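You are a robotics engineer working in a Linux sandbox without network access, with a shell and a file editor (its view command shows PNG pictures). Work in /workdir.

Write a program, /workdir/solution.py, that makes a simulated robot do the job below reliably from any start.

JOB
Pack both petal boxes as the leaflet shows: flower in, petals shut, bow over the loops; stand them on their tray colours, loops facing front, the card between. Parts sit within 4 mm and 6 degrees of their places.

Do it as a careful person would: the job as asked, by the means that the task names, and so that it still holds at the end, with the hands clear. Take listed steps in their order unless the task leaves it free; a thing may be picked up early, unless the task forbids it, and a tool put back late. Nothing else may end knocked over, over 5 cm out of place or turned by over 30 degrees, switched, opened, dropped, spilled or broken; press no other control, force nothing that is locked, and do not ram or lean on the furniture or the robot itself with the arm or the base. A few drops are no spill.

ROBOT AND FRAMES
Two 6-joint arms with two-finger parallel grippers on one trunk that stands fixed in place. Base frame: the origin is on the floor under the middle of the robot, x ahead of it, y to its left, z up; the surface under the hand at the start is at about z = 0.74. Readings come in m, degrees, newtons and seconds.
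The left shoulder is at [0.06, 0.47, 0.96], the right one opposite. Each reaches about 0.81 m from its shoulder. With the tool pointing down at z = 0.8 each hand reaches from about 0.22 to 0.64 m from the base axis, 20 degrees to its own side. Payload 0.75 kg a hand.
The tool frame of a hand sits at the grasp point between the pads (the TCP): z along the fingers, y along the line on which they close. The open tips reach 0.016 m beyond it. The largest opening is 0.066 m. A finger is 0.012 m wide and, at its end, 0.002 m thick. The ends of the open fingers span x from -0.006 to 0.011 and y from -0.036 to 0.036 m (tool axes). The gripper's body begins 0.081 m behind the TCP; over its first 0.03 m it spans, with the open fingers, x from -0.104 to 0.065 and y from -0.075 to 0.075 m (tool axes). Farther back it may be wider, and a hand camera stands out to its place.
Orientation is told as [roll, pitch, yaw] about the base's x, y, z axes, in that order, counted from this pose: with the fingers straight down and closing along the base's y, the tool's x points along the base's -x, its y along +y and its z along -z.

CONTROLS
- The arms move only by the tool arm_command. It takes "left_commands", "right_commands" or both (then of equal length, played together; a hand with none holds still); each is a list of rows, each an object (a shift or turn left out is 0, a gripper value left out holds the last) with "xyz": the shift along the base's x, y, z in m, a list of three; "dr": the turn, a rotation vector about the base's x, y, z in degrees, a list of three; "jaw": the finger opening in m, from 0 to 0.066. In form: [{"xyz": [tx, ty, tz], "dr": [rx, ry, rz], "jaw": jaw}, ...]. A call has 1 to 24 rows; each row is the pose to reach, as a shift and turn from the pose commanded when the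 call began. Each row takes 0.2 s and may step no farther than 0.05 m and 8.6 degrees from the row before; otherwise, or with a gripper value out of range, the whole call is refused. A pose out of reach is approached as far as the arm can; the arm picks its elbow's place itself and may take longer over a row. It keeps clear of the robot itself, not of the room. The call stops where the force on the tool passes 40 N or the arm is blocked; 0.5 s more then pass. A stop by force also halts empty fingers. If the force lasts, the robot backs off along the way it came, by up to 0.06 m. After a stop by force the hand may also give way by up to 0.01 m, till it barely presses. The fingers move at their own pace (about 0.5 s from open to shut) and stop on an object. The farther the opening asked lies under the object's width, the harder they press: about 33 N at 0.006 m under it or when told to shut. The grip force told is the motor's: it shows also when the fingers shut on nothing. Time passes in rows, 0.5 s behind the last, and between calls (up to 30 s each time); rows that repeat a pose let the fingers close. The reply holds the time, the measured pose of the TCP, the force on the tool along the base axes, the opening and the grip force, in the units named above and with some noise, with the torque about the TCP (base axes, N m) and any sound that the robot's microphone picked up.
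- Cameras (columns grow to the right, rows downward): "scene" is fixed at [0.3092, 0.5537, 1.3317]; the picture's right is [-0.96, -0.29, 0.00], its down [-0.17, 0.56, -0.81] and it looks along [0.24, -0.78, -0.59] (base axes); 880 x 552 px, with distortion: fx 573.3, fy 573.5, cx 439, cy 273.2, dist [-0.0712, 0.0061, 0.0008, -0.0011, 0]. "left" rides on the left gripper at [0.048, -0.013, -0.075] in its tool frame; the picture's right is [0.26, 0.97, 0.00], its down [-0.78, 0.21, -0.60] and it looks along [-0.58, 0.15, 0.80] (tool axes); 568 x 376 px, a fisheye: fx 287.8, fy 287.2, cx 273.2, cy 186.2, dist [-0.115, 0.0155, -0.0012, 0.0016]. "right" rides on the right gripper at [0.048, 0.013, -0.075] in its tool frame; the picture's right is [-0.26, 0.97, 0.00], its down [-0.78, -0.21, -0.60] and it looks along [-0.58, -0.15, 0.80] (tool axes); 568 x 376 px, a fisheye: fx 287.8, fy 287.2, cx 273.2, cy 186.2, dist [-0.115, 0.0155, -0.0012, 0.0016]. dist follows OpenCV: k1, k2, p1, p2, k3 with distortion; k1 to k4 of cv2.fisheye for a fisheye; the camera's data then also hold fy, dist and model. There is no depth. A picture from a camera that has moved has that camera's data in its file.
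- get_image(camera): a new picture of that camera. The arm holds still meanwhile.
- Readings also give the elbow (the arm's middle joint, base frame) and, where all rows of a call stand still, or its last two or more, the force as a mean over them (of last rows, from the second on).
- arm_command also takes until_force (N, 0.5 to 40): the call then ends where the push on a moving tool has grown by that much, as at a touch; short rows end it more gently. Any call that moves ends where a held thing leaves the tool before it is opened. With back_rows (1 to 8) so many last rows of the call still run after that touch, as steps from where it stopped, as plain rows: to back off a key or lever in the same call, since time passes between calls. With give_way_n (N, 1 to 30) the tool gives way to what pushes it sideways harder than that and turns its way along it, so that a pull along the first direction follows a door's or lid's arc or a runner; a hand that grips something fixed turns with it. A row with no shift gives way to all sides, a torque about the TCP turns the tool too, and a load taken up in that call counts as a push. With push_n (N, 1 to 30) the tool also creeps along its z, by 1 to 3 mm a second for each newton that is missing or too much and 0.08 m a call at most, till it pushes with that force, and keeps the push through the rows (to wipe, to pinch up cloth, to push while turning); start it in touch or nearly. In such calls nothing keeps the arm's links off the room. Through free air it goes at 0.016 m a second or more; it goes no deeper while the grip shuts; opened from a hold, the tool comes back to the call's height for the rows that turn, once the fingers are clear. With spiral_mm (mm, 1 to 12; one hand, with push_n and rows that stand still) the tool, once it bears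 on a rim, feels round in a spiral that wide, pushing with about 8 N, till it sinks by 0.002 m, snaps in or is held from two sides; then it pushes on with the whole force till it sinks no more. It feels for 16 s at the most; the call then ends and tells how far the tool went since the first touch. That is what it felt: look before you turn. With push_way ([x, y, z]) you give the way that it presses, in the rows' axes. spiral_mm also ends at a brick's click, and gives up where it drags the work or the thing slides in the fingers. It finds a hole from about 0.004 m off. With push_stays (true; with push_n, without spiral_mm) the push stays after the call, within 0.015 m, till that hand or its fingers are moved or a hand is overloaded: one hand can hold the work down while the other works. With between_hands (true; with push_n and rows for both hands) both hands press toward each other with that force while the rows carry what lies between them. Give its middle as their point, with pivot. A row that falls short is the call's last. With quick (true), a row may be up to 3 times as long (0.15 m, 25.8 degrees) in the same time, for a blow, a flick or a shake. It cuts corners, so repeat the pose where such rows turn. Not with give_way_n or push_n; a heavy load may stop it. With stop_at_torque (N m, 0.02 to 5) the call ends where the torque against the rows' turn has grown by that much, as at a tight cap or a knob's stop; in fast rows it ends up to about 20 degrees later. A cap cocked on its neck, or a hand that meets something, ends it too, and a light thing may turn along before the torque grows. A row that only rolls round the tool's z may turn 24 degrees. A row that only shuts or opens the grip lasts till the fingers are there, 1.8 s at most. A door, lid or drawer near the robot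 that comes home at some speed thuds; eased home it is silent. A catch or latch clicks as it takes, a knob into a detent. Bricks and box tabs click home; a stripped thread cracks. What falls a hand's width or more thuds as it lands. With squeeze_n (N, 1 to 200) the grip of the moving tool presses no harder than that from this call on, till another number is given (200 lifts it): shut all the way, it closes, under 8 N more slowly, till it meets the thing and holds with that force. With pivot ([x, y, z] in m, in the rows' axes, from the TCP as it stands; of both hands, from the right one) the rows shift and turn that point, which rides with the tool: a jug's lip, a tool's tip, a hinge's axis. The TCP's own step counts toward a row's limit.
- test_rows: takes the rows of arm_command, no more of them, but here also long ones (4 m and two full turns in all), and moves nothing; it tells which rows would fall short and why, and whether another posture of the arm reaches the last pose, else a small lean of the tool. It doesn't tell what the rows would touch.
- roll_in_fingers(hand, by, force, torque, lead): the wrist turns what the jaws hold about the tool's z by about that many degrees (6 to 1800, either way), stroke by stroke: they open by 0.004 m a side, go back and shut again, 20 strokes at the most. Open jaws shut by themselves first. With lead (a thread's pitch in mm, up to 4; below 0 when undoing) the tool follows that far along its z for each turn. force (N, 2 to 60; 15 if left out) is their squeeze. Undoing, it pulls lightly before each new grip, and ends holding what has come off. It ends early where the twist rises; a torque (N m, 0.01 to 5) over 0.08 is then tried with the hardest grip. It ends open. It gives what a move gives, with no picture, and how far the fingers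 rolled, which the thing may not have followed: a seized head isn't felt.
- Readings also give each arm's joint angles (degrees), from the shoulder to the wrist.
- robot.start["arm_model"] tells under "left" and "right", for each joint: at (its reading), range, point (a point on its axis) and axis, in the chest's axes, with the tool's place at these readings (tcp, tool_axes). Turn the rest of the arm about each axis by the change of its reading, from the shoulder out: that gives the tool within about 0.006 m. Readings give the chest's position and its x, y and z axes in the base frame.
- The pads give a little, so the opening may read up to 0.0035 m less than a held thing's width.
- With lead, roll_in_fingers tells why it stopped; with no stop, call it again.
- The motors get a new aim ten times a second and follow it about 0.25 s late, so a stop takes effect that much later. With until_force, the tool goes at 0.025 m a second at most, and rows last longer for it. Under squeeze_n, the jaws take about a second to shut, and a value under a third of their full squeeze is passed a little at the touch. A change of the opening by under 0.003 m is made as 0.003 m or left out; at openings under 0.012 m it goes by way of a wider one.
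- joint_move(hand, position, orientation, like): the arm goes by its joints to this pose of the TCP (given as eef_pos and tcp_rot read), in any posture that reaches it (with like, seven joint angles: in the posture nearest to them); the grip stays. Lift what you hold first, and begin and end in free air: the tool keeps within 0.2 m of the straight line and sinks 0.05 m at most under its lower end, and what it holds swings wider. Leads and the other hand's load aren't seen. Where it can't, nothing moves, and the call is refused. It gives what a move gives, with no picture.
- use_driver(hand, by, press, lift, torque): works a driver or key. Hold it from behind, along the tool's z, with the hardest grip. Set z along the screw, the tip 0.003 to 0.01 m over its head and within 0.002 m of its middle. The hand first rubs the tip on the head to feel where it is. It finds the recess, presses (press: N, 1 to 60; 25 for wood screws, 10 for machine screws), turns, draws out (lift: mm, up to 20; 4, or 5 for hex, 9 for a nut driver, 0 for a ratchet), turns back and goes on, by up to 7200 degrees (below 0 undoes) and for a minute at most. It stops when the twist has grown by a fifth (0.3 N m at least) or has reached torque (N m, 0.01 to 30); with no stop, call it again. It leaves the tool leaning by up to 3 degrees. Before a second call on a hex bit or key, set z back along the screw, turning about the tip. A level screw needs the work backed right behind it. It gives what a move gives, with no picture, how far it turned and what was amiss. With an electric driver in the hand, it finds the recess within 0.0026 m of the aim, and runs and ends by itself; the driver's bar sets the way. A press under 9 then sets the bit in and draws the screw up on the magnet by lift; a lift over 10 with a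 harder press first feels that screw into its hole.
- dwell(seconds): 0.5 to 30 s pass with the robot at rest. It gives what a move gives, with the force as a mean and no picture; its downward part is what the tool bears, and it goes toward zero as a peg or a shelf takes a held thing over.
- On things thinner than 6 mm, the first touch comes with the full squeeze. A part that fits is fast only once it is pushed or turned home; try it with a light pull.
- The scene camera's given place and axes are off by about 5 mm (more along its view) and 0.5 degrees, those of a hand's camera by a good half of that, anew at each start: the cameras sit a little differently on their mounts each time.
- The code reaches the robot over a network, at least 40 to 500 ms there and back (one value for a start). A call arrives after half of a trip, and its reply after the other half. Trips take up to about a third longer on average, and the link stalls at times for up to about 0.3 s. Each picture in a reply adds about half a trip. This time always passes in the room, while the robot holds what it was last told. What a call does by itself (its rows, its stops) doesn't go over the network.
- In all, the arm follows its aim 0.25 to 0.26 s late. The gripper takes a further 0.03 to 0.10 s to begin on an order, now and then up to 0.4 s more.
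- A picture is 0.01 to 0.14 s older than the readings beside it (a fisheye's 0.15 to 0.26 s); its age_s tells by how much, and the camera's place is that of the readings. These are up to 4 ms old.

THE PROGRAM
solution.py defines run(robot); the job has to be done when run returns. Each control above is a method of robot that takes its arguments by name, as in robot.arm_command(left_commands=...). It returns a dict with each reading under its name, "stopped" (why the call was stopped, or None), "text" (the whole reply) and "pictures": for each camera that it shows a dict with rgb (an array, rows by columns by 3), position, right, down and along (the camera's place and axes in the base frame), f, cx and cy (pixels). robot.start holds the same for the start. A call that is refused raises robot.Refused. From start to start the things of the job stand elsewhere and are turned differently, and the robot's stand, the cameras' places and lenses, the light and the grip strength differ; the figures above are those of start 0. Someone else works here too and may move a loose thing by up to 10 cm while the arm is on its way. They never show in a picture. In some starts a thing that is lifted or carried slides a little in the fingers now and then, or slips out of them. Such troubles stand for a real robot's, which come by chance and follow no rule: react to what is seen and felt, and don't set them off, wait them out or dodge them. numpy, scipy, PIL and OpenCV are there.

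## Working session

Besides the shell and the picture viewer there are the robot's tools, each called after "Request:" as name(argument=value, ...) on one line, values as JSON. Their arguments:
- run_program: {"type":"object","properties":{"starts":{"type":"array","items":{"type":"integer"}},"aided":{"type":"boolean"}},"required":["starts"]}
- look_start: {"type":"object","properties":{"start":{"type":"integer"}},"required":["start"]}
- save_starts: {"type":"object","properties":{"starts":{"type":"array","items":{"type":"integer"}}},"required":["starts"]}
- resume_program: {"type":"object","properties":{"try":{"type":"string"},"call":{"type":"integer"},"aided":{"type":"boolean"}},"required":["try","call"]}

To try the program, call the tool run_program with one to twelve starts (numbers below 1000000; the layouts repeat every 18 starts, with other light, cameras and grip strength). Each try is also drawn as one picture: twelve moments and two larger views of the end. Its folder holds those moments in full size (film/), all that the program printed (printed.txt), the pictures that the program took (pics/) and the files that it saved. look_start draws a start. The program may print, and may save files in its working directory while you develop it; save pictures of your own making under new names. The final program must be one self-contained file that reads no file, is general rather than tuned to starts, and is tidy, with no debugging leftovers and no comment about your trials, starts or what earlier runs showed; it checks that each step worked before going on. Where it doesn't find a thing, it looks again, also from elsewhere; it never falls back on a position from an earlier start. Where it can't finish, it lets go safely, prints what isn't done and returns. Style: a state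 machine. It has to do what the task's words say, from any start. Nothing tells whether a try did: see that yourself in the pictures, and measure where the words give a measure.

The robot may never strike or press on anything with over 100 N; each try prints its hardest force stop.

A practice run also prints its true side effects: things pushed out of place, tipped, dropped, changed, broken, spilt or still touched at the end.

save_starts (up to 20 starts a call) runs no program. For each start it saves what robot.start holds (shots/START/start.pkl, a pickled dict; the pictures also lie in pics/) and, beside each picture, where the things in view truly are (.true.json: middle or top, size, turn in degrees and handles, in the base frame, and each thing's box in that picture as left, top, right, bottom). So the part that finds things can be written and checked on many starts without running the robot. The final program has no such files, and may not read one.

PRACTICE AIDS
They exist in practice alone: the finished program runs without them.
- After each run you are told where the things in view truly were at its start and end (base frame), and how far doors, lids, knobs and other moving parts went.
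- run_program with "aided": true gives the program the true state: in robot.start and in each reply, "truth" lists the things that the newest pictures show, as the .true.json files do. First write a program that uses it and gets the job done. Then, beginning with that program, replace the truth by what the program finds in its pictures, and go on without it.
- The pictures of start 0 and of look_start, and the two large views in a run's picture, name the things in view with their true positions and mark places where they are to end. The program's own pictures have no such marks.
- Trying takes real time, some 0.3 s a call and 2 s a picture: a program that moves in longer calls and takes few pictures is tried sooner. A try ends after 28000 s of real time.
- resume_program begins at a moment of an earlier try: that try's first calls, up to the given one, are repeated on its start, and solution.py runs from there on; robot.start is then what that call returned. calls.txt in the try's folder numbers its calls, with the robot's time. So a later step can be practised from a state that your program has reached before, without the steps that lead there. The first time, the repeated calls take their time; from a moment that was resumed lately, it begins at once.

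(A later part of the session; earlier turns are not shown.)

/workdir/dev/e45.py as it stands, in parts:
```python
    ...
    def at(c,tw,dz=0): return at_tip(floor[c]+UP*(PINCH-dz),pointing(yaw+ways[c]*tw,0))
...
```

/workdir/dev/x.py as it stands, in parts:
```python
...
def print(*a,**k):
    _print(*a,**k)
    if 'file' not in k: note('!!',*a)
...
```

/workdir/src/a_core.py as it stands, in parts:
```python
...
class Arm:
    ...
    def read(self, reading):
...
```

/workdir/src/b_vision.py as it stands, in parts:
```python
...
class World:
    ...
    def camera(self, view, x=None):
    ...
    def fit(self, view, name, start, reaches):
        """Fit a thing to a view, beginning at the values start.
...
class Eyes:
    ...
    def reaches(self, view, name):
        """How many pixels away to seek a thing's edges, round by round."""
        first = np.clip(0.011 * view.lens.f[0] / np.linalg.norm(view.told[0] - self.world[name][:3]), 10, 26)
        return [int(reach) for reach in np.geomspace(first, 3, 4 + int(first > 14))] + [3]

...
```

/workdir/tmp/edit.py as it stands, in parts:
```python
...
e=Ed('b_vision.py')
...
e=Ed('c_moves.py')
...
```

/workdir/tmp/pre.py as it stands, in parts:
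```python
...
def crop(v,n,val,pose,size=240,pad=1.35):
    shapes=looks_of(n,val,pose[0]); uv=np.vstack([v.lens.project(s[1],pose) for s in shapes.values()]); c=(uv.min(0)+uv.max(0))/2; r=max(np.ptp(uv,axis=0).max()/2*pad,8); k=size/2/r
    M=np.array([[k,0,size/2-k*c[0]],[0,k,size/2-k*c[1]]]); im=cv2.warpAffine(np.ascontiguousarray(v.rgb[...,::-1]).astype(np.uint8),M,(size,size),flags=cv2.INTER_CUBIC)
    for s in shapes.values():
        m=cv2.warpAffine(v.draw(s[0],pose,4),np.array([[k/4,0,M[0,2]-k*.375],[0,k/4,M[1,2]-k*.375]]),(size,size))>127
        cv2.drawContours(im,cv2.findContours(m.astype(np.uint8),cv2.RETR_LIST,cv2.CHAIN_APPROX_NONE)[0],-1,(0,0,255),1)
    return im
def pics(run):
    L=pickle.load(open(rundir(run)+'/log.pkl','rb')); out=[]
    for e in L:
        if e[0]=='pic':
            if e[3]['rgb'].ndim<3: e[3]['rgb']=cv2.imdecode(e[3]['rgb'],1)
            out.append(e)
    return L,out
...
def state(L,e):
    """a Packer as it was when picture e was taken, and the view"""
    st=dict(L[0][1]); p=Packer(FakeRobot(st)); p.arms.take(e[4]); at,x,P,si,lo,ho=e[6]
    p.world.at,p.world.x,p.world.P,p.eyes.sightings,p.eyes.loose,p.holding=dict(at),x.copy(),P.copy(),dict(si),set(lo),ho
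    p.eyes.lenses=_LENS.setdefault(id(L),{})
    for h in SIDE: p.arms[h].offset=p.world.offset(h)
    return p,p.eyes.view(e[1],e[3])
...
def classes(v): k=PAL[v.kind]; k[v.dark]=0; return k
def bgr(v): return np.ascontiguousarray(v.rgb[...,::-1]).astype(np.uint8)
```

```bash
cd /workdir; sed -n 1,340p src/b_vision.py
```

```text
# ---------------------------------------------------------------- pictures

# Colours as (log red/green, log blue/green), counted from those of the table's wood.
HUES = {"wood": (0, 0), "green": (-0.36, 0.17), "pink": (0.01, 0.39), "green felt": (-0.65, 0), "pink felt": (0.5, 0.57),
        "peony": (0, 0.77), "rose": (-0.12, -0.3), "bow": (-1.0, -0.28), "grey": (-0.18, 0.3)}
FRINGE = {"bow": ("green felt",)}       # what a colour turns into where it blurs with the wood
IN_FRONT = {"box": ("bow", "rose", "peony"), "tray": ("green", "pink", "grey")}      # colours that may hide a kind of thing
HUE_INDEX = {name: i for i, name in enumerate(HUES)}
HAND_CAMERA = {
    "left": (np.array([0.0481, -0.0127, -0.0748]),
             squared([[0.2561, -0.7755, -0.5771], [0.9667, 0.2056, 0.1527], [0, -0.5969, 0.8023]])),
    "right": (np.array([0.0481, 0.0127, -0.0748]),
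              squared([[-0.2561, -0.7755, -0.5771], [0.9667, -0.2056, -0.1527], [0, -0.5969, 0.8023]]))}


def sample(image, uv):
    uv = np.clip(uv, -100, 5000).astype(np.float32)
    return cv2.remap(image, uv[..., 0], uv[..., 1], cv2.INTER_LINEAR, borderMode=cv2.BORDER_CONSTANT, borderValue=0)


def solid(mask, size=3):
    """A mask without its specks and thin fringes."""
    return cv2.morphologyEx(mask.astype(np.uint8), cv2.MORPH_OPEN, np.ones((size, size), np.uint8)) > 0


class Lens:
    def __init__(self, picture):
        self.fisheye = picture["model"] == "fisheye"
        self.f = np.array([picture["f"], picture["fy"]])
        self.centre = np.array([picture["cx"], picture["cy"]])
        self.dist = picture["dist"]
        height, width = picture["rgb"].shape[:2]
        self.grid = self.rays(np.stack(np.meshgrid(np.arange(width), np.arange(height)), -1)).astype(np.float32)

    def _spread(self, t):
        d, t2 = self.dist, t * t
        return 1 + t2 * (d[0] + t2 * (d[1] + t2 * (d[2] + t2 * d[3])))

    def _warp(self, x, y):
        d, r2 = self.dist, x * x + y * y
        k = 1 + r2 * (d[0] + r2 * (d[1] + r2 * d[4]))
        return np.stack([x * k + 2 * d[2] * x * y + d[3] * (r2 + 2 * x * x),
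                         y * k + d[2] * (r2 + 2 * y * y) + 2 * d[3] * x * y], -1)

    def project(self, points, pose):
        X = (points - pose[0]) @ pose[1]
        if self.fisheye:
            r = np.hypot(X[..., 0], X[..., 1]) + 1e-12
            t = np.arctan2(r, X[..., 2])
            return X[..., :2] * (t * self._spread(t) / r)[..., None] * self.f + self.centre
        flat = np.clip(X[..., :2] / np.maximum(X[..., 2:], 1e-3), -1.5, 1.5)
        return self._warp(flat[..., 0], flat[..., 1]) * self.f + self.centre

    def rays(self, uv):
        seen = (np.asarray(uv, float) - self.centre) / self.f
        if self.fisheye:
            t = bent = np.linalg.norm(seen, axis=-1, keepdims=True) + 1e-12
            for _ in range(12):
                t = bent / self._spread(t)
            return np.concatenate([seen / bent * np.sin(t), np.cos(t)], -1)
        flat = seen
        for _ in range(8):
            flat = flat + seen - self._warp(flat[..., 0], flat[..., 1])
        rays = np.concatenate([flat, np.ones_like(flat[..., :1])], -1)
        return rays / np.linalg.norm(rays, axis=-1, keepdims=True)


def on_level(pose, rays, z=TABLE):
    """Where the rays of a camera meet a level plane."""
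    d = rays @ pose[1].T
    return pose[0] + d * ((z - pose[0][2]) / np.minimum(d[..., 2], -1e-3))[..., None]


class View:
    """A picture whose pixels are sorted by colour."""

    def __init__(self, camera, picture, lens, arm=None, wood=None):
        self.camera, self.lens = camera, lens
        self.q, self.width = (arm.q, arm.width) if arm else (None, None)
        self.told = np.array(picture["position"]), squared(np.transpose([picture[k] for k in ("right", "down", "along")]))
        self.rgb = cv2.GaussianBlur(picture["rgb"].astype(np.float32), (0, 0), 0.7)
        log = np.log(self.rgb + 4)
        colour = np.stack([log[..., 0] - log[..., 1], log[..., 2] - log[..., 1], log[..., 1]], -1)
        X, few = on_level(self.told, lens.grid[::4, ::4]), colour[::4, ::4]
        table = ((X[..., 0] > 0.22) & (X[..., 0] < 0.68) & (np.abs(X[..., 1]) < 0.6) & (few[..., 2] > 4)
                 & (few[..., 0] > 0.08) & (few[..., 1] < -0.24) & (few[..., 1] > -0.55))
        self.wood = np.median(few[table], 0) if table.sum() > 300 or wood is None else wood
        self.hue, self.light = colour[..., :2] - self.wood[:2], colour[..., 2] - self.wood[2]
        glare = (self.rgb > 248).astype(np.float32)     # an overexposed channel gives only a bound
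        miss, bias = self.hue[:, :, None] - np.float32(list(HUES.values())), glare[..., 1:2] - glare[..., ::2]
        self.kind = (np.where(miss * bias[:, :, None] > 0, 0.25 * miss, miss) ** 2).sum(-1).argmin(-1)
        pale = np.isin(self.kind, [HUE_INDEX[name] for name in ("grey", "pink", "green")])
        self.dark = solid((self.light < -0.62) & pale | (self.light < -1.2) & (self.kind != HUE_INDEX["bow"]) | (self.light < -2))

    def grooves(self):
        return cv2.morphologyEx(self.light.astype(np.float32), cv2.MORPH_BLACKHAT, np.ones((13, 13), np.uint8)) > 0.55

    def mask(self, *names):
        if names == ("slot",):
            return self.grooves()
        return np.isin(self.kind, [HUE_INDEX[name] for name in names]) & ~self.dark

    def refine(self, points, normals):
        """Move edge points to where the colour is halfway between its two sides."""
        colours = sample(self.rgb, points[:, None] + normals[:, None] * np.linspace(-2.5, 2.5, 11)[:, None])
        change = colours[:, :1] - colours[:, -1:]
        share = np.clip(((colours - colours[:, -1:]) * change).sum(-1) / ((change * change).sum(-1) + 1e-6), 0, 1)
        return points + normals * ((share[:, 1:] + share[:, :-1]).sum(1) / 4 - 2.5)[:, None]

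    def normals(self, points, tangents, pose):
        uv = self.lens.project(points, pose)
        along = self.lens.project(points + 0.01 * tangents, pose) - uv
        return uv, along[:, ::-1] * [1, -1] / (np.linalg.norm(along, axis=1, keepdims=True) + 1e-12)

    def draw(self, quads, pose, zoom=1):
        image = np.zeros(np.multiply(self.dark.shape, zoom), np.uint8)
        for quad in np.round((self.lens.project(quads, pose) * zoom + (zoom - 1) / 2) * 8).astype(np.int32):
            cv2.fillConvexPoly(image, quad, 255, 8, 3)
        return image

    def match(self, shape, pose, mask, reach, hidden, lowest):
        """Pair the outline of a shape, above the lowest height, with edges of the mask up to reach pixels away.

        Gives the indices of the shape's points, the edge points, the normals, the number of points in sight
        and the number of points on the outline.
        """
        quads, points, tangents = shape
        uv, n = self.normals(points, tangents, pose)
        filled = sample(self.draw(quads, pose, 2), (uv[:, None] + n[:, None] * np.array([-2.2, -0.9, 0.9, 2.2])[:, None]) * 2 + 0.5) > 128
        outward, inward = (filled == [1, 1, 0, 0]).all(1), (filled == [0, 0, 1, 1]).all(1)
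        n[inward] *= -1
        index = np.nonzero((outward | inward) & (points[:, 2] > lowest))[0]
        if not len(index):
            return index, uv[:0], n[:0], 0, 0
        uv, n, k = uv[index], n[index], np.arange(-reach - 3, reach + 4.0)
        line = uv[:, None] + n[:, None] * k[:, None]
        inside = sample(mask.astype(np.float32), line)
        clear = sample((~hidden).astype(np.float32), line)
        span = len(k) - 6
        clear = np.min([clear[:, i:i + span] for i in range(7)], 0) > 0.7
        step = clear * sum(inside[:, i:i + span] - inside[:, i + 4:i + 4 + span] for i in range(3)) / 3
        best = (step - 0.3 * np.abs(k[3:-3]) / reach).argmax(1)
        good = step[np.arange(len(best)), best] > 0.6
        edge = self.refine(uv + n * k[3:-3][best][:, None], n)
        return index[good], edge[good], n[good], int((good | clear[:, reach]).sum()), len(index)


# ---------------------------------------------------------------- shapes: (quads, edge points, their tangents)

def strip(a, b, across=0):
    """The surface between two polylines."""
    a, b = np.asarray(a, float), np.asarray(b, float)
    points = [(a[:-1] + a[1:]) / 2, (b[:-1] + b[1:]) / 2] + [a + (b - a) * (i + 0.5) / across for i in range(across)]
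    tangents = [a[1:] - a[:-1], b[1:] - b[:-1]] + [b - a] * across
    return np.stack([a[:-1], a[1:], b[1:], b[:-1]], 1), np.vstack(points), np.vstack(tangents)


def joined(shapes):
    return tuple(np.concatenate(part) for part in zip(*shapes))


def placed(shape, p, R):
    return shape[0] @ R.T + p, shape[1] @ R.T + p, shape[2] @ R.T


def outline(corners, per_side):
    corners = np.asarray(corners, float)
    t = np.linspace(0, len(corners), len(corners) * per_side + 1)
    return np.stack([np.interp(t, np.arange(len(corners) + 1), np.append(c, c[0])) for c in corners.T], 1)


def rectangle(half_x, half_y, z, per_side=6):
    return outline([[half_x, half_y, z], [-half_x, half_y, z], [-half_x, -half_y, z], [half_x, -half_y, z]], per_side)


def panel(corners, per_side=10):
    ring = outline(corners, per_side)
    return np.array([corners], float), (ring[1:] + ring[:-1]) / 2, ring[1:] - ring[:-1]


def block(half_x, half_y, low, high, per_side=10):
    a, b = rectangle(half_x, half_y, low, per_side), rectangle(half_x, half_y, high, per_side)
    uprights = strip(a[::per_side], b[::per_side], per_side // 2)
    return np.vstack([uprights[0], b[None, :-1:per_side]]), *joined([uprights, strip(a, b)])[1:]


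CIRCLE = np.array([[np.cos(t), np.sin(t), 0] for t in np.linspace(0, 2 * np.pi, 25)])


def round_shape(*profile):
    """A solid of revolution from (radius, height) in mm."""
    rings = [(CIRCLE * radius + UP * z) / 1000 for radius, z in profile]
    return joined([strip(a, b) for a, b in zip(rings, rings[1:])])


def petal_edge(height, knots, inward, half_width):
    """The edge of a shut petal from its profile in mm; x runs inward from the crease and z up."""
    t = np.linspace(0, 1, 17)
    return np.c_[CubicSpline(knots, inward)(t), PchipInterpolator(knots, half_width)(t), t * height] / 1000


CREASE, FLAT = np.array([0.028, 0, 0.0007]), 72.0      # FLAT: the petals' angle in an unfolded box
SIDE_EDGE = petal_edge(51.8, [0, 0.15, 0.3, 0.45, 0.6, 0.75, 0.88, 0.96, 1], [0, 0, 0.3, 1, 2.6, 5.5, 9.9, 14, 16.7],
                       [26.6, 26.1, 25.7, 24.8, 23.3, 20.1, 15.4, 9.7, 5.5])
LOOP_EDGE = petal_edge(62.9, [0, 0.15, 0.3, 0.45, 0.6, 0.75, 0.88, 1], [0, -0.8, -0.5, 0.8, 4, 10, 18.4, 28.9],
                       [26.5, 26.5, 26.1, 24.7, 21.5, 16, 9.6, 4])
CARDBOARD = 0.55        # half a petal's thickness, as an angle about its crease
RING = np.array([0.0265, 0, 0.0701])
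SIDE_PETAL = strip(SIDE_EDGE, SIDE_EDGE * [1, -1, 1], 5)
LOOP_PETAL = joined([strip(LOOP_EDGE, LOOP_EDGE * [1, -1, 1], 5),
                     strip(RING + CIRCLE[:, ::-1] * 0.0139, RING + CIRCLE[:, ::-1] * 0.0073)])
BOX_FLOOR = (rectangle(0.028, 0.028, 0.0007, 1)[None, :4], np.zeros((0, 3)), np.zeros((0, 3)))


def petal_frame(k, angle):
    """Origin and axes of a petal in its box; petals 0 and 2, on the box's x, carry the loops."""
    return Rz(90 * k) @ CREASE, Rz(90 * k) @ Ry(angle) @ np.diag([-1.0, 1, 1])


def box_shape(angles):
    return joined([placed(SIDE_PETAL if k % 2 else LOOP_PETAL, *petal_frame(k, angles[k])) for k in range(4)] + [BOX_FLOOR])


def bow_shape():
    """The bow's collar runs along its y."""
    parts = [block(0.00825, 0.0205, 0, 0.012, 6)]
    out = (1 - CIRCLE[::2, :1]) / 2
    rise = UP * (0.0065 + 0.0058 * CIRCLE[::2, 1:2] * (0.55 + 0.75 * out))
    near, far = (np.array(a) + out * (np.array(b) - a) + rise
                 for a, b in (([0.009, 0.002, 0], [0.0265, 0.009, 0]), ([0.0055, 0.008, 0], [0.0195, 0.0205, 0])))
    parts += [strip(near * [i, j, 1], far * [i, j, 1], 3) for i in (-1, 1) for j in (-1, 1)]
    knots = [strip(CIRCLE[::3] * 0.0038 + [x, 0, 0.006], np.tile([x, 0, 0.006], (9, 1))) for x in (-0.008, 0.008)]
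    return joined(parts + knots)


def hollow(x, half, floor, rim, eye):
    """As much of the floor of a hollow in the tray as shows from the eye."""
    eye, half = eye - [x, 0, 0], np.array(half)
    seen = eye[:2] + (np.array([-half, half]) - eye[:2]) * (eye[2] - floor) / (eye[2] - rim)
    (x0, y0), (x1, y1) = np.clip(seen, -half, half)
    return panel([[x + a, b, floor] for a, b in ((x0, y0), (x1, y0), (x1, y1), (x0, y1))])


POCKET_AT = {"green": -0.09, "pink": 0.09}      # along the tray's x
POCKET_HALF, POCKET_FLOOR, POCKET_RIM, TRAY_TOP = 0.0297, 0.006, 0.0165, 0.018
TRAY, HOLDER = block(0.1325, 0.041, 0, TRAY_TOP), block(0.05, 0.03, 0, 0.02)
SLOT = panel([[0.036 * i, 0.0015 * j, POCKET_RIM] for i, j in ((1, 1), (-1, 1), (-1, -1), (1, -1))])
CARD_HALF, CARD_HEIGHT = (0.035, 0.0012), 0.05
BOW = bow_shape()
FLOWERS = {"rose": round_shape((10, 1), (16, 7), (18.6, 15), (17, 23), (10, 29), (0, 30)),
           "peony": round_shape((12, 1), (17.6, 7), (16, 13), (9, 19), (0, 20))}


def frame(values):
    """Place and axes of a thing; its values begin with x, y, z, yaw and its lean about the base's x and y."""
    return values[:3], turn([values[4], values[5], 0]) @ Rz(values[3])


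def kind_of(name):
    return "flower" if name in FLOWERS else name.split()[-1]


def sees_slot(tray, eye):
    p, R = frame(tray)
    return np.linalg.norm(eye - p) < 0.26 and abs((eye - p) @ R[:, 1]) < 0.4 * (eye - p)[2]


def looks_of(name, values, eye):
    """The coloured parts of a thing, as {colour: shape}.

    A box's further values are its petals' angles; the card's is the depth to which it is sunk in a slot.
    """
    kind, (p, R) = kind_of(name), frame(values)
    if kind == "tray":
        parts = {colour + " felt": hollow(x, [POCKET_HALF] * 2, POCKET_FLOOR, POCKET_RIM, R.T @ (eye - p))
                 for colour, x in POCKET_AT.items()}
        parts["slot"] = SLOT
    elif kind == "box":
        parts = {name.split()[0]: box_shape(values[6:])}
    elif kind == "card":
        parts = {"grey": block(*CARD_HALF, values[6], CARD_HEIGHT)}
    else:
        parts = {"bow": BOW} if kind == "bow" else {name: FLOWERS[name]}
    return {colour: placed(shape, p, R) for colour, shape in parts.items()}


# ---------------------------------------------------------------- the fingers, seen by their own camera

def finger_edges(width):
    """Points on the outlines of both fingers, their tangents, and a point inside the finger for each."""
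    lines = (([8.79, 0, 15.9], [-1.34, 0, 15.88], np.linspace(0.25, 0.75, 5)),
             ([-1.34, 0, 15.88], [-22.31, 5.33, -48], np.linspace(0.06, 0.6, 16)),
             ([9.07, 1.86, 14.13], [20.41, 23.05, -39.5], np.linspace(0.06, 0.7, 16)))
    side = np.array([0, width / 2, 0])
    points = np.vstack([a + np.subtract(b, a) * t[:, None] for a, b, t in lines]) / 1000 + side
    tangents = np.vstack([np.tile(np.subtract(b, a), (len(t), 1)) for a, b, t in lines]) / 1000
    inner = np.tile(side + [0.004, 0.005, -0.008], (len(points), 1))
    return [np.vstack([part, part * [1, -1, 1]]) for part in (points, tangents, inner)]


def mounted(hand, mount):
    return HAND_CAMERA[hand][0] + mount[:3], turn(mount[3:]) @ HAND_CAMERA[hand][1]


def find_mount(view):
    """How the camera sits on its hand, from the outline of the open fingers."""
    spread = np.array([0.003] * 3 + [0.25] * 3)
    points, tangents, inner = finger_edges(view.width)
    z = np.zeros(6)
    for reach in (25, 20, 12, 8, 5, 3, 3):
        pose = mounted(view.camera, z * spread)
        uv, n = view.normals(points, tangents, pose)
        n *= np.sign(((uv - view.lens.project(inner, pose)) * n).sum(1))[:, None]
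        k = np.arange(-reach - 2, reach + 3.0)
        red = sample(view.rgb[..., 0], uv[:, None] + n[:, None] * k[:, None])
        rise = (red[:, 4:] + red[:, 3:-1] - red[:, 1:-3] - red[:, :-4]) / 2 * (red[:, :-4] < 95)
        good = rise.max(1) > 30
        edge = view.refine(uv + n * k[2:-2][rise.argmax(1)][:, None], n)

        def misses(z):
            return ((view.lens.project(points, mounted(view.camera, z * spread)) - edge) * n).sum(1)[good]
        r = misses(z)
        J = np.transpose([(misses(z + 1e-3 * e) - r) / 1e-3 for e in np.eye(6)])
        w = 1 / (max(reach / 3, 0.7) ** 2 + r * r)
        z = z - np.linalg.solve((J.T * w) @ J + np.eye(6), (J.T * w) @ r + z)
    return z * spread, int((np.abs(r) < 0.7).sum())


# ---------------------------------------------------------------- the gaps between petals, seen from close by

def petal_rim(profile, heights, k, angle, beside):
    """Points, in the box's frame, on that edge of petal k which meets the petal beside it."""
    origin, axes = petal_frame(k, angle)
    return origin + (CubicSpline(profile[:, 2], profile)(heights) * [1, 1 if (beside - k) % 4 == 1 else -1, 1]) @ axes.T


def across(uv, outward):
    """The normals of curves in a picture."""
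    along = np.gradient(uv, axis=-2)
    n = along[..., ::-1] * [1, -1] / np.linalg.norm(along, axis=-1, keepdims=True)
```

```bash
cd /workdir; sed -n 341,680p src/b_vision.py; cat tmp/pre.py; cat tmp/ed.py
```

```text
    return n * np.sign((n * outward).sum(-1, keepdims=True))


def brightening(image, uv, normals):
    return sample(image, uv + 1.3 * normals) - sample(image, uv - 1.3 * normals)


def fit_loop_petal(view, pose, colour, box, near, covered):
    """The box's values at which the edges of its near loop petal fit the picture, or None."""
    rims = np.array([petal_rim(LOOP_EDGE, np.linspace(0.018, 0.048, 31), near, 0, k) for k in (1, 3)])
    spread, z = np.r_[0.0015, 0.0015, 0.002, 1.5, np.zeros(6)], np.zeros(10)
    light, bright, petal = view.light.astype(np.float32), view.rgb.sum(-1), view.mask(colour).astype(np.float32)

    def seen(z):
        p, R = frame(box + z * spread)
        return view.lens.project(p + rims @ R.T, pose)
    for reach in (20, 12, 6, 3, 3):
        uv, k = seen(z), np.arange(-reach, reach + 0.1, 0.5)
        n, uv = across(uv, uv - uv[::-1]).reshape(-1, 1, 2), uv.reshape(-1, 1, 2)
        line = uv + n * k[:, None]
        fall = -brightening(bright, line, n) * ((brightening(light, line, n) < -0.3) & (sample(petal, line - 4 * n) > 0.5)
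                                                & (sample(covered, line) == 0))
        good, n = fall.max(1) > 50, n[:, 0]
        edge = view.refine(uv[:, 0] + n * k[fall.argmax(1)][:, None], n)

        def misses(z):
            return ((seen(z).reshape(-1, 2) - edge) * n).sum(1)[good]
        for _ in range(3):
            r = misses(z)
            J = np.transpose([(misses(z + 1e-3 * e) - r) / 1e-3 for e in np.eye(10)])
            w = 0.25 / (max(reach / 5, 0.5) ** 2 + r * r)
            z = z - np.linalg.solve((J.T * w) @ J + np.eye(10), (J.T * w) @ r + z)
    good[good] = np.abs(r) < 1
    return box + z * spread if good.reshape(2, -1).sum(1).min() >= 10 else None


def gauge(view, pose, colour, box):
    """A box's values with its side petals' angles, from the dark gaps beside the near loop petal; or None."""
    near = 0 if (pose[0] - box[:3]) @ frame(box)[1][:, 0] > 0 else 2
    covered = cv2.dilate(solid(view.mask("bow"), 4).astype(np.float32), np.ones((7, 7), np.uint8))
    box = fit_loop_petal(view, pose, colour, box, near, covered)
    if box is None:
        return None
    (p, R), angles = frame(box), np.arange(-1.5, 20, 0.1)
    for k in (1, 3):
        rims = np.array([petal_rim(SIDE_EDGE, np.linspace(0.023, 0.041, 19), k, angle, near) for angle in angles])
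        uv = view.lens.project(p + rims @ R.T, pose)
        free = sample(covered, uv) == 0
        rise = np.clip(brightening(view.light.astype(np.float32), uv, across(uv, np.gradient(uv, axis=0))), -0.5, 0.5)
        rise = (rise * free).sum(1) / np.maximum(free.sum(1), 8)
        around = [slice(max(0, i - 10), i + 11) for i in range(len(rise))]
        peaks = [i for i in range(len(rise)) if rise[i] == rise[around[i]].max() > max(0.07, 0.4 * rise.max())]
        if not peaks:
            return None
        first = around[peaks[0]]
        box[6 + k] = np.average(angles[first], weights=np.maximum(rise[first] - 0.6 * rise[peaks[0]], 0)) + CARDBOARD
    return box


# ---------------------------------------------------------------- finding things in a picture

def on_work_area(p):
    return 0.19 < p[0] < 0.72 and abs(p[1]) < 0.56


def blobs(view, pose, colour, z):
    """Patches of a colour, largest first, as (place at the height z, area in pixels)."""
    _, _, stats, middles = cv2.connectedComponentsWithStats(solid(view.mask(colour), 2).astype(np.uint8))
    found = [(on_level(pose, view.lens.rays(middle), z), area) for middle, area in zip(middles[1:], stats[1:, 4]) if area > 12]
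    return sorted((blob for blob in found if on_work_area(blob[0])), key=lambda blob: -blob[1])[:8]


def overlay(view, pose, quads, worth):
    """How well a silhouette fits the picture at its best shift (0 to 1), and that shift in pixels."""
    image = view.draw(quads, pose)
    x, y, width, height = cv2.boundingRect(image)
    if width * height == 0:
        return 0, np.zeros(2)
    rim, reach = 2 + max(width, height) // 25, 3 + max(width, height) // 3
    inside = np.pad(image[y:y + height, x:x + width] > 0, rim).astype(np.float32)
    around = cv2.dilate(inside, np.ones((2 * rim + 1,) * 2, np.uint8)) - inside
    margin = rim + reach
    window = np.pad(worth, margin)[y:y + height + 2 * margin, x:x + width + 2 * margin]
    _, best, _, at = cv2.minMaxLoc(cv2.matchTemplate(window, inside / inside.sum() - around / around.sum(), cv2.TM_CCORR))
    return best / 2, np.array(at) - reach


def search_tray(view, pose, values):
    ends = [[p for p, area in blobs(view, pose, colour + " felt", TABLE + 0.01)
             if 0.2 < area / max(1, np.count_nonzero(view.draw(rectangle(0.03, 0.03, 0, 1)[None, :4] + p, pose))) < 1.3]
            for colour in POCKET_AT]
    return [np.r_[(a + b)[:2] / 2, values[2], heading(b - a), values[4:]]
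            for a in ends[0] for b in ends[1] if abs(np.linalg.norm(b - a) - 0.18) < 0.025]


def search(view, pose, name, values):
    """Values at which a thing that lies like this, but elsewhere, would fit the picture; the best first."""
    kind = kind_of(name)
    if kind == "tray":
        return search_tray(view, pose, values)
    (colour, shape), = looks_of(name, np.r_[0, 0, values[2], 0, values[4:]], pose[0]).items()
    level = shape[0][..., 2].mean()
    covered = view.dark | view.mask(*IN_FRONT.get(kind, ("green", "pink")))
    worth = np.where(view.mask(colour), 1, np.where(covered, 0, -1)).astype(np.float32)
    found = []
    for p, area in blobs(view, pose, colour, level):
        p = p * [1, 1, 0]
        size = [np.count_nonzero(view.draw(placed(shape, p, Rz(a))[0], pose)) for a in (0, 60, 120)]
        if not 0.12 * min(size) < area < 1.6 * max(size):
            continue
        for yaws in [[values[3]]] if kind == "flower" else [range(0, 90, 6), range(90, 180, 6)]:
            at = p
            for _ in range(2):
                score, shift, yaw = max(((*overlay(view, pose, placed(shape, at, Rz(a))[0], worth), a) for a in yaws),
                                        key=lambda trial: trial[0])
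                at = on_level(pose, view.lens.rays(view.lens.project(at + UP * level, pose) + shift), level) * [1, 1, 0]
                yaws = [yaw] if kind == "flower" else range(yaw - 8, yaw + 9, 2)
            if score > 0.42 and on_work_area(at):
                found.append((score, np.r_[at[:2], values[2], values[3] + wrap(yaw - values[3], 180), values[4:]]))
    return [values for _, values in sorted(found, key=lambda item: -item[0])]


# ---------------------------------------------------------------- what is known of the arms and the things

Fit = namedtuple("Fit", "x P fitting in_sight surprise")


class World:
    """A Kalman filter over the cameras' and joints' errors and the things' places, fed with outlines."""

    WOBBLE = [0.0005] * 3 + [0.12] * 3     # what a hand's pose differs by from picture to picture
    BEND = [0.2, 0.25, 0.25, 0.4, 0.4, 0.4]      # what its joints' errors differ by from posture to posture

    def __init__(self):
        self.at, self.x, self.P, self.view = {}, np.zeros(0), np.zeros((0, 0)), None
        self.put("scene", np.zeros(6), [0.005] * 3 + [0.5] * 3)
        for hand in SIDE:
            self.put(hand, np.zeros(6), [0.8, 0.7, 0.7, 1.8, 1.8, 1.8])
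            self.put(hand + " mount", np.zeros(6), [0.003] * 3 + [0.3] * 3)
            self.new_posture(hand)

    def __getitem__(self, name):
        return self.x[self.at[name]].copy()

    def put(self, name, value, spread):
        if name not in self.at:
            self.at[name] = np.arange(len(value)) + len(self.x)
            self.x, self.P = np.pad(self.x, (0, len(value))), np.pad(self.P, (0, len(value)))
        i = self.at[name]
        self.x[i] = value
        self.P[i], self.P[:, i] = 0, 0
        self.P[i, i] = np.square(spread)

    def loosen(self, name, spread):
        i = self.at[name][:len(spread)]
        self.P[i, i] += np.square(spread)

    def spread(self, name):
        return np.sqrt(np.diag(self.P)[self.at[name]])

    def new_posture(self, hand):
        self.put(hand + " bend", np.zeros(6), self.BEND)

    def offset(self, hand, x=None):
        x = self.x if x is None else x
        return x[self.at[hand]] + x[self.at[hand + " bend"]]

    def camera(self, view, x=None):
        if view is not self.view:
            self.put("wobble", np.zeros(6), self.WOBBLE)
            self.view = view
        x = self.x if x is None else x
        if view.camera == "scene":
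            error = x[self.at["scene"]]
            return view.told[0] + error[:3], turn(error[3:]) @ view.told[1]
        p, R = forward(view.camera, view.q + self.offset(view.camera, x))
        wobble = x[self.at["wobble"]]
        p, R = p + wobble[:3], turn(wobble[3:]) @ R
        at, axes = mounted(view.camera, x[self.at[view.camera + " mount"]])
        return p + R @ at, R @ axes

    def fit(self, view, name, start, reaches):
        """Fit a thing to a view, beginning at the values start.

        Gives the state and covariance that follow, the share of the outline that fits, the share of it that
        is in sight, and the surprise (a chi-square) at the change.
        """
        self.camera(view)
        hand = view.camera
        lens = np.concatenate([self.at[key] for key in ([hand] if hand == "scene" else
                                                        ["wobble", hand, hand + " bend", hand + " mount"])])
        own = self.at[name]
        index = np.concatenate([lens, own])
        scale = np.sqrt(np.diag(self.P))[index]
        prior = np.linalg.inv(self.P[np.ix_(index, index)] / np.outer(scale, scale) + 1e-9 * np.eye(len(index)))
        kind = kind_of(name)
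        hidden = (view.dark & ~view.grooves() if kind == "tray" else view.dark) | solid(view.mask(*IN_FRONT.get(kind, ())), 4)
        lowest = TABLE + TRAY_TOP + 0.002 if kind == "box" and 0.003 < start[2] - TABLE < 0.014 else 0
        x = self.x.copy()
        x[own] = start
        for reach in reaches:
            pose = self.camera(view, x)
            shapes = looks_of(name, x[own], pose[0])
            pairs = {colour: view.match(shape, pose, view.mask(colour, *FRINGE.get(colour, ())), reach, hidden, lowest)
                     for colour, shape in shapes.items() if colour != "slot" or sees_slot(x[own], pose[0])}
            edges, normals = (np.vstack([pair[k] for pair in pairs.values()]) for k in (1, 2))

            def misses(shapes, pose):
                points = np.vstack([shapes[colour][1][pair[0]] for colour, pair in pairs.items()])
                return ((view.lens.project(points, pose) - edges) * normals).sum(1)
            r, J = misses(shapes, pose), np.zeros((len(edges), len(index)))
            for column, i in enumerate(index):
                nudged = x.copy()
                nudged[i] += 1e-3 * scale[column]
                J[:, column] = ((misses(shapes, self.camera(view, nudged)) if column < len(lens) else
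                                 misses(looks_of(name, nudged[own], pose[0]), pose)) - r) / 1e-3
            now, step, soft = (x - self.x)[index] / scale, np.zeros(len(index)), max(0.6, reach / 6)
            for _ in range(5):
                w = 1 / (9 * (soft ** 2 + (r + J @ step) ** 2))
                information = (J.T * w) @ J + prior
                step = -np.linalg.solve(information, (J.T * w) @ r + prior @ now)
            x[index] += step * scale
        change = (x - self.x)[index] / scale
        gain = (self.P[:, index] / scale) @ prior
        P = self.P - gain @ (np.linalg.inv(prior) - np.linalg.inv(information)) @ gain.T
        pixel = np.linalg.norm(pose[0] - x[own][:3] - UP * 0.03) / view.lens.f[0]
        close = np.abs(r) < (max(2.5, 0.0015 / pixel) if kind in ("flower", "bow") else max(1.5, 0.0007 / pixel))
        return Fit(self.x + gain @ change, (P + P.T) / 2, close.sum() / max(sum(pair[3] for pair in pairs.values()), 12),
                   max(pair[3] / max(pair[4], 1) for pair in pairs.values()), float(change @ prior @ change))


BOWS = ("first bow", "second bow")
THINGS = ("green box", "pink box", "tray", *BOWS, "rose", "peony", "card")


def lying(name):
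    """The values of a thing as it is laid out, and how far they may differ where only a search has placed it."""
    more = {"box": [FLAT] * 4, "card": [0.012]}.get(kind_of(name), [])
    return (np.r_[0, 0, TABLE + 0.008 * (name == "card"), 0, 0, 0, more],
            np.r_[0.03, 0.03, 0.0003, 0.1 if name in FLOWERS else 10, 0.2, 0.2, [1.5 if value > 1 else 0.0003 for value in more]])


class Eyes:
    """Takes pictures and keeps the world's picture of the things and the arms up to date."""

    def __init__(self, robot, arms):
        self.robot, self.arms, self.world = robot, arms, World()
        self.lenses, self.wood = {}, {}
        self.sightings = dict.fromkeys(THINGS, 0)       # 0: the thing's place is not known
        self.loose = set(THINGS)                        # the things that lie on the table by themselves
        for name in THINGS:
            self.world.put(name, *lying(name))

    def view(self, camera, picture=None):
        picture = picture or self.robot.get_image(camera=camera)["pictures"][camera]
        if camera not in self.lenses:
            self.lenses[camera] = Lens(picture)
        view = View(camera, picture, self.lenses[camera], self.arms.arm.get(camera), self.wood.get(camera))
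        self.wood[camera] = view.wood
        return view

    def find_mount(self, view):
        mount, support = find_mount(view)
        if support >= 35:
            self.world.put(view.camera + " mount", mount, [0.0005] * 3 + [0.15] * 3)
        return support >= 35

    def new_posture(self, hand):
        self.world.new_posture(hand)
        self.arms[hand].offset = self.world.offset(hand)

    def accept(self, name, fit):
        self.world.x, self.world.P = fit.x, fit.P
        self.sightings[name] += 1
        for hand in SIDE:
            self.arms[hand].offset = self.world.offset(hand)
        return True

    def follow(self, view, name, fitting=0.6):
        """Refine the place of a thing that is about where it is thought to be; gives whether it shows there."""
        world = self.world
        world.loosen(name, [0.0004, 0.0004, 0.0001, 3 if kind_of(name) == "bow" else 0.2] + [0, 0] + [0.5] * 4 * (kind_of(name) == "box"))
        fit = world.fit(view, name, world[name], self.reaches(view, name))
        return fit.fitting > fitting and fit.in_sight > 0.25 and fit.surprise < 60 and self.accept(name, fit)

    def reaches(self, view, name):
        """How many pixels away to seek a thing's edges, round by round."""
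        first = np.clip(0.011 * view.lens.f[0] / np.linalg.norm(view.told[0] - self.world[name][:3]), 10, 26)
        return [int(reach) for reach in np.geomspace(first, 3, 4 + int(first > 14))] + [3]

    def attempt(self, view, name, values, spread, reaches):
        """Fit a thing that is taken to be about here, whatever was known of it."""
        world = self.world
        world.camera(view)
        before = world.x.copy(), world.P.copy()
        world.put(name, values, spread)
        fit = world.fit(view, name, values, reaches)
        world.x, world.P = before
        return fit

    def candidates(self, view, name, values):
        """Where a search puts a thing; it does not stray far, and one bow is not taken for the other."""
        world, known, pose = self.world, self.sightings[name], self.world.camera(view)
        twins = [world[other] for other in BOWS if name in BOWS and other != name and self.sightings[other]]

        def apart(a, b):
            a, b = a[:3] - pose[0], b[:3] - pose[0]
            return np.linalg.norm(a - b * a[2] / b[2])
        for start in search(view, pose, name, values)[:4]:
            away = apart(start, world[name]) if known else 0.04
            if (away < 0.15 and all(apart(start, twin) > min(away, 0.04) for twin in twins)
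                    and (name in self.loose or abs(start[3] - values[3]) < 35)):
                yield start

    def sight(self, view, name):
        """Look for a thing, also away from its known place; gives whether it shows."""
        world, loose = self.world, name in self.loose
        if self.sightings[name] and self.follow(view, name, 0.75 if loose else 0.6):
            return True
        values, spread = lying(name)
        values[3] = world[name][3]
        if not loose:
            values, spread = world[name], np.r_[spread[:2], world.spread(name)[2], spread[3], world.spread(name)[4:]]
        fits = []
        for start in list(self.candidates(view, name, values)):
            fit = world.fit(view, name, start, (5, 4, 3, 3)) if self.sightings[name] else None
            if fit is None or fit.surprise > 40:
                fit = self.attempt(view, name, start, spread, (5, 4, 3, 3) if loose else self.reaches(view, name))
            fits.append(fit)
        fits = [fit for fit in fits if fit.fitting > 0.6 and fit.in_sight > 0.45]
        return bool(fits) and self.accept(name, max(fits, key=lambda fit: fit.fitting))
import sys,pickle,time,glob; sys.path.insert(0,'/workdir/dev')
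for _f in sorted(glob.glob('/workdir/src/*.py')): exec(compile(open(_f).read(),_f,'exec'))
np.set_printoptions(precision=2,suppress=True,linewidth=200)
from sheet import sheet,rundir
TN={'green box':'green favour box','pink box':'pink favour box','tray':'wooden favour tray','rose':'yellow wax rose','peony':'purple wax peony','card':'greeting card'}
def tru(T,n,near):
    ts=[t for k,t in T.items() if k==TN.get(n) or n.endswith('bow') and k.startswith('bow')]
    return min(ts,key=lambda t:np.linalg.norm(near[:2]-t['centre'][:2])) if ts else None
def terr(T,n,v):
    t=tru(T,n,v)
    if t is None: return '?'
    e=(v[:2]-t['centre'][:2])*1e3
    return '%.0f,%.0f'%tuple(e)+('' if n in FLOWERS else '/%.0f'%wrap(v[3]-t['yaw'],180))
class FakeRobot:
    def __init__(s,start): s.start=start
def crop(v,n,val,pose,size=240,pad=1.35):
    shapes=looks_of(n,val,pose[0]); uv=np.vstack([v.lens.project(s[1],pose) for s in shapes.values()]); c=(uv.min(0)+uv.max(0))/2; r=max(np.ptp(uv,axis=0).max()/2*pad,8); k=size/2/r
    M=np.array([[k,0,size/2-k*c[0]],[0,k,size/2-k*c[1]]]); im=cv2.warpAffine(np.ascontiguousarray(v.rgb[...,::-1]).astype(np.uint8),M,(size,size),flags=cv2.INTER_CUBIC)
    for s in shapes.values():
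        m=cv2.warpAffine(v.draw(s[0],pose,4),np.array([[k/4,0,M[0,2]-k*.375],[0,k/4,M[1,2]-k*.375]]),(size,size))>127
        cv2.drawContours(im,cv2.findContours(m.astype(np.uint8),cv2.RETR_LIST,cv2.CHAIN_APPROX_NONE)[0],-1,(0,0,255),1)
    return im
def pics(run):
    L=pickle.load(open(rundir(run)+'/log.pkl','rb')); out=[]
    for e in L:
        if e[0]=='pic':
            if e[3]['rgb'].ndim<3: e[3]['rgb']=cv2.imdecode(e[3]['rgb'],1)
            out.append(e)
    return L,out
_LENS={}
def state(L,e):
    """a Packer as it was when picture e was taken, and the view"""
    st=dict(L[0][1]); p=Packer(FakeRobot(st)); p.arms.take(e[4]); at,x,P,si,lo,ho=e[6]
    p.world.at,p.world.x,p.world.P,p.eyes.sightings,p.eyes.loose,p.holding=dict(at),x.copy(),P.copy(),dict(si),set(lo),ho
    p.eyes.lenses=_LENS.setdefault(id(L),{})
    for h in SIDE: p.arms[h].offset=p.world.offset(h)
    return p,p.eyes.view(e[1],e[3])
PAL=np.array([(90,140,190),(150,230,150),(200,170,250),(40,110,20),(110,30,200),(160,30,110),(0,220,230),(0,200,0),(220,220,220)],np.uint8)
def classes(v): k=PAL[v.kind]; k[v.dark]=0; return k
def bgr(v): return np.ascontiguousarray(v.rgb[...,::-1]).astype(np.uint8)
class Ed:
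    def __init__(s,fn): s.fn='/workdir/src/'+fn; s.s=open(s.fn).read()
    def __call__(s,a,b):
        assert s.s.count(a)==1,(s.s.count(a),a)
        s.s=s.s.replace(a,b); open(s.fn,'w').write(s.s)
    def between(s,a,b,new):
        i=s.s.index(a); j=s.s.index(b,i+1) if b else len(s.s)
        s.s=s.s[:i]+new+s.s[j:]; open(s.fn,'w').write(s.s)
```

```bash
cd /workdir; grep -n -E '^(==|!!|  call)' runs/043_start108/notes.txt | tail -22 | cut -c1-200; echo; awk '/SHUT  -> BOW/{f=1} f' runs/043_start108/notes.txt | head -32 | cut -c1-210; echo; echo 109; awk '/RESHUT/{f=1} f' runs/043_start109/notes.txt | head -16 | cut -c1-210
```

```text
45:== call 171 t 335 real 1055 SINK pink -> SHUT
94:== call 410 t 614 real 1986 SHUT  -> BOW
100:== call 431 t 654 real 2064 BOW green -> BOW
108:!! BOW: the bow does not sit on the pink box
109:== call 451 t 691 real 2147 BOW pink -> RECOVER
110:== call 454 t 698 real 2156 RECOVER  -> SURVEY
111:== call 455 t 698 real 2159 SURVEY  -> CLEAR
112:== call 455 t 698 real 2159 CLEAR  -> BOW
116:  call 467 stopped stopped in row 9 (right hand): the held thing left the tool; the commanded pose is now the measured one {'stopped in row 9 (right hand)': 'the held thing left the tool; the comm
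117:!! BOW: a move was stopped: stopped in row 9 (right hand): the held thing left the tool; the commanded pose is now the measured one
118:== call 467 t 720 real 2204 BOW pink -> RECOVER
119:== call 476 t 736 real 2234 RECOVER  -> SURVEY
120:== call 477 t 736 real 2238 SURVEY  -> CLEAR
121:== call 477 t 736 real 2238 CLEAR  -> BOW
123:!! BOW: the first bow is not where it was
124:== call 479 t 742 real 2247 BOW pink -> RECOVER
125:== call 482 t 749 real 2258 RECOVER  -> SURVEY
126:!! SURVEY: not found: first bow
127:== call 500 t 791 real 2328 SURVEY  -> RECOVER
128:== call 503 t 798 real 2337 RECOVER  -> SURVEY
129:!! SURVEY: not found: first bow
130:== call 521 t 842 real 2397 SURVEY  -> RECOVER

== call 410 t 614 real 1986 SHUT  -> BOW
  c414 l second bow: fit 92 sight 99 sur 0 [297.7 425.  740.  -38.   -0.   -0. ] true [294 425 746] yaw 144.0 tilt 0.0 
  c421 l green box: fit 93 sight 66 sur 1 [334.   88.8 746.  -86.1  -0.    0.   -0.1   5.3   0.    5.1] true [335  91 746] yaw -85.0 tilt 0.0 [0.7, 4.8, 0.6, 6.0]
  c421 l second bow: fit 94 sight 84 sur 1 [331.7  57.  850.5 -86.   -1.5   1.6] true [333  58 855] yaw 95.0 tilt 0.0 
  c431 l green box: fit 81 sight 54 sur 1 [334.   88.7 746.  -86.2  -0.   -0.   -0.1   5.4  -0.    5.1] true [335  90 746] yaw -86.0 tilt 0.0 [-0.0, 3.5, -0.0, 9.1]
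  c431 l second bow: fit 84 sight 98 sur 0 [333.9  88.1 805.4 -87.1  -1.3   0.8] true [334  89 810] yaw 94.0 tilt 3.0 
== call 431 t 654 real 2064 BOW green -> BOW
  c434 r first bow: fit 90 sight 99 sur 0 [ 450.6 -456.4  740.1  -88.7   -0.     0. ] true [ 454 -452  746] yaw 91.0 tilt 0.0 
  c441 r pink box: fit 86 sight 67 sur 2 [334.3 -91.6 746.   86.1   0.    0.    0.    5.1   0.    5.6] true [337 -89 746] yaw 87.0 tilt 0.0 [0.5, 5.4, 0.8, 5.6]
  c441 r first bow: fit 95 sight 80 sur 0 [331.9 -61.  848.6 -94.2   1.5   1. ] true [335 -58 854] yaw 86.0 tilt 0.0 
  c451 r pink box: fit 53 sight 63 sur 1 [334.2 -91.6 746.   86.2   0.    0.    0.    5.3  -0.    5.7] true [337 -89 746] yaw 87.0 tilt 0.0 [-0.0, 7.7, -0.0, 4.3]
  c451 r pink box: fit 53 sight 63 sur 1 [334.2 -91.6 746.   86.2   0.    0.    0.    5.3  -0.    5.7] true [337 -89 746] yaw 87.0 tilt 0.0 [-0.0, 7.7, -0.0, 4.3]
  c451 r pink box: fit 53 sight 63 sur 1 [334.2 -91.6 746.   86.2   0.    0.    0.    5.3  -0.    5.7] true [337 -89 746] yaw 87.0 tilt 0.0 [-0.0, 7.7, -0.0, 4.3]
  c451 r first bow: fit 93 sight 86 sur 0 [334.5 -90.1 804.7 -92.7   1.1   1.3] true [338 -88 810] yaw 87.0 tilt 3.0 
!! BOW: the bow does not sit on the pink box
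== call 451 t 691 real 2147 BOW pink -> RECOVER
== call 454 t 698 real 2156 RECOVER  -> SURVEY
== call 455 t 698 real 2159 SURVEY  -> CLEAR
== call 455 t 698 real 2159 CLEAR  -> BOW
  c457 r first bow: fit 91 sight 91 sur 0 [334.5 -90.1 804.9 -92.4   1.3   1.5] true [338 -88 810] yaw 87.0 tilt 3.0 
  c464 r pink box: fit 76 sight 49 sur 1 [334.1 -91.7 746.   86.3   0.    0.    0.    5.2   0.2   5.6] true [337 -90 746] yaw 90.0 tilt 0.0 [7.9, 9.7, 6.4, 13.9]
  c464 r first bow: fit 98 sight 77 sur 0 [336.8 -63.  850.9 -94.1   0.7   0.1] true [337 -61 855] yaw 86.0 tilt 5.0 
  call 467 stopped stopped in row 9 (right hand): the held thing left the tool; the commanded pose is now the measured one {'stopped in row 9 (right hand)': 'the held thing left the tool; the commanded pose is 
!! BOW: a move was stopped: stopped in row 9 (right hand): the held thing left the tool; the commanded pose is now the measured one
== call 467 t 720 real 2204 BOW pink -> RECOVER
== call 476 t 736 real 2234 RECOVER  -> SURVEY
== call 477 t 736 real 2238 SURVEY  -> CLEAR
== call 477 t 736 real 2238 CLEAR  -> BOW
  c479 r first bow: fit 25 sight 72 sur 1 [339.  -89.4 811.9 -93.8   2.2   1. ] true [355 -92 819] yaw 91.0 tilt 69.0 
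!! BOW: the first bow is not where it was
== call 479 t 742 real 2247 BOW pink -> RECOVER
== call 482 t 749 real 2258 RECOVER  -> SURVEY

109
== call 815 t 1018 real 2846 STAND pink -> RESHUT
  c817 r pink box: fit 91 sight 63 sur 0 [325.3 -91.5 745.9  -4.2   0.    0.    0.   11.5   0.6  19.6] true [330 -92 746] yaw 177.0 tilt 0.0 [-0.0, 19.7, -0.0, 10.2]
  c819 l green box: fit 63 sight 57 sur 0 [336.6  89.4 746.  176.3  -0.   -0.    1.7  13.    2.1  18.6] true [338  86 746] yaw -3.0 tilt 0.0 [-0.0, 20.7, -0.0, 9.2]
  G c827 t1034 g [5.5 4.8] true [-0.0, 5.2, -0.0, 4.6] yaw 1.0 -178.7 tray [0.334, -0.002] -93.0 hand [339.4  89.3 783.6] card 0
  G c828 t1034 p [5.1 4.3] true [-0.0, 5.4, -0.0, 4.4] yaw 173.0 -8.2 tray [0.334, -0.002] -93.0 hand [328.5 -92.2 783.8] card 0
== call 829 t 1038 real 2892 RESHUT  -> CARD
  c832 r card: fit 56 sight 100 sur 1 [ 409.  -261.3  748.   -79.1    0.    -0.1    0. ] true [ 415 -261  773] yaw -78.0 tilt 0.0 
  c832 r card: fit 56 sight 100 sur 1 [ 409.  -261.3  748.   -79.1    0.    -0.1    0. ] true [ 415 -261  773] yaw -78.0 tilt 0.0 
!! CARD: the card is not where it was
== call 832 t 1046 real 2905 CARD  -> RECOVER
== call 835 t 1054 real 2914 RECOVER  -> SURVEY
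== call 844 t 1072 real 2949 SURVEY  -> CLEAR
== call 844 t 1072 real 2949 CLEAR  -> CARD
  c847 r card: fit 56 sight 100 sur 0 [ 408.4 -261.7  748.   -79.3    0.    -0.     0. ] true [ 415 -261  773] yaw -78.0 tilt 0.0 
  c847 r card: fit 55 sight 100 sur 0 [ 408.4 -261.7  748.   -79.3    0.    -0.     0. ] true [ 415 -261  773] yaw -78.0 tilt 0.0 
!! CARD: the card is not where it was
```

```bash
cd /workdir; cat > tmp/t1.py <<'E'
exec(open('/workdir/tmp/pre.py').read())
ims=[]
for run,tag,n in (('43:108','c451','pink box'),('43:109','c832','card')):
    L,P=pics(run); e=[e for e in P if e[2].startswith(tag+' ')][0]; p,v=state(L,e)
    f=p.world.fit(v,n,p.world[n],p.eyes.reaches(v,n)); val=f.x[p.world.at[n]]; pose=p.world.camera(v,f.x)
    print(f.fitting,f.in_sight,val)
    im=bgr(v); 
    ims.append(np.hstack([im,classes(v),cv2.resize(crop(v,n,val,pose,376),(376,376))]))
cv2.imwrite('tmp/s.png',np.vstack(ims))
E
python3 tmp/t1.py
```

```text
0.5362318840579711 0.6052631578947368 [ 0.33 -0.09  0.75 86.14  0.    0.    0.    5.19 -0.    5.66]
0.5573770491803278 1.0 [  0.41  -0.26   0.75 -79.1    0.02  -0.05   0.01]
```

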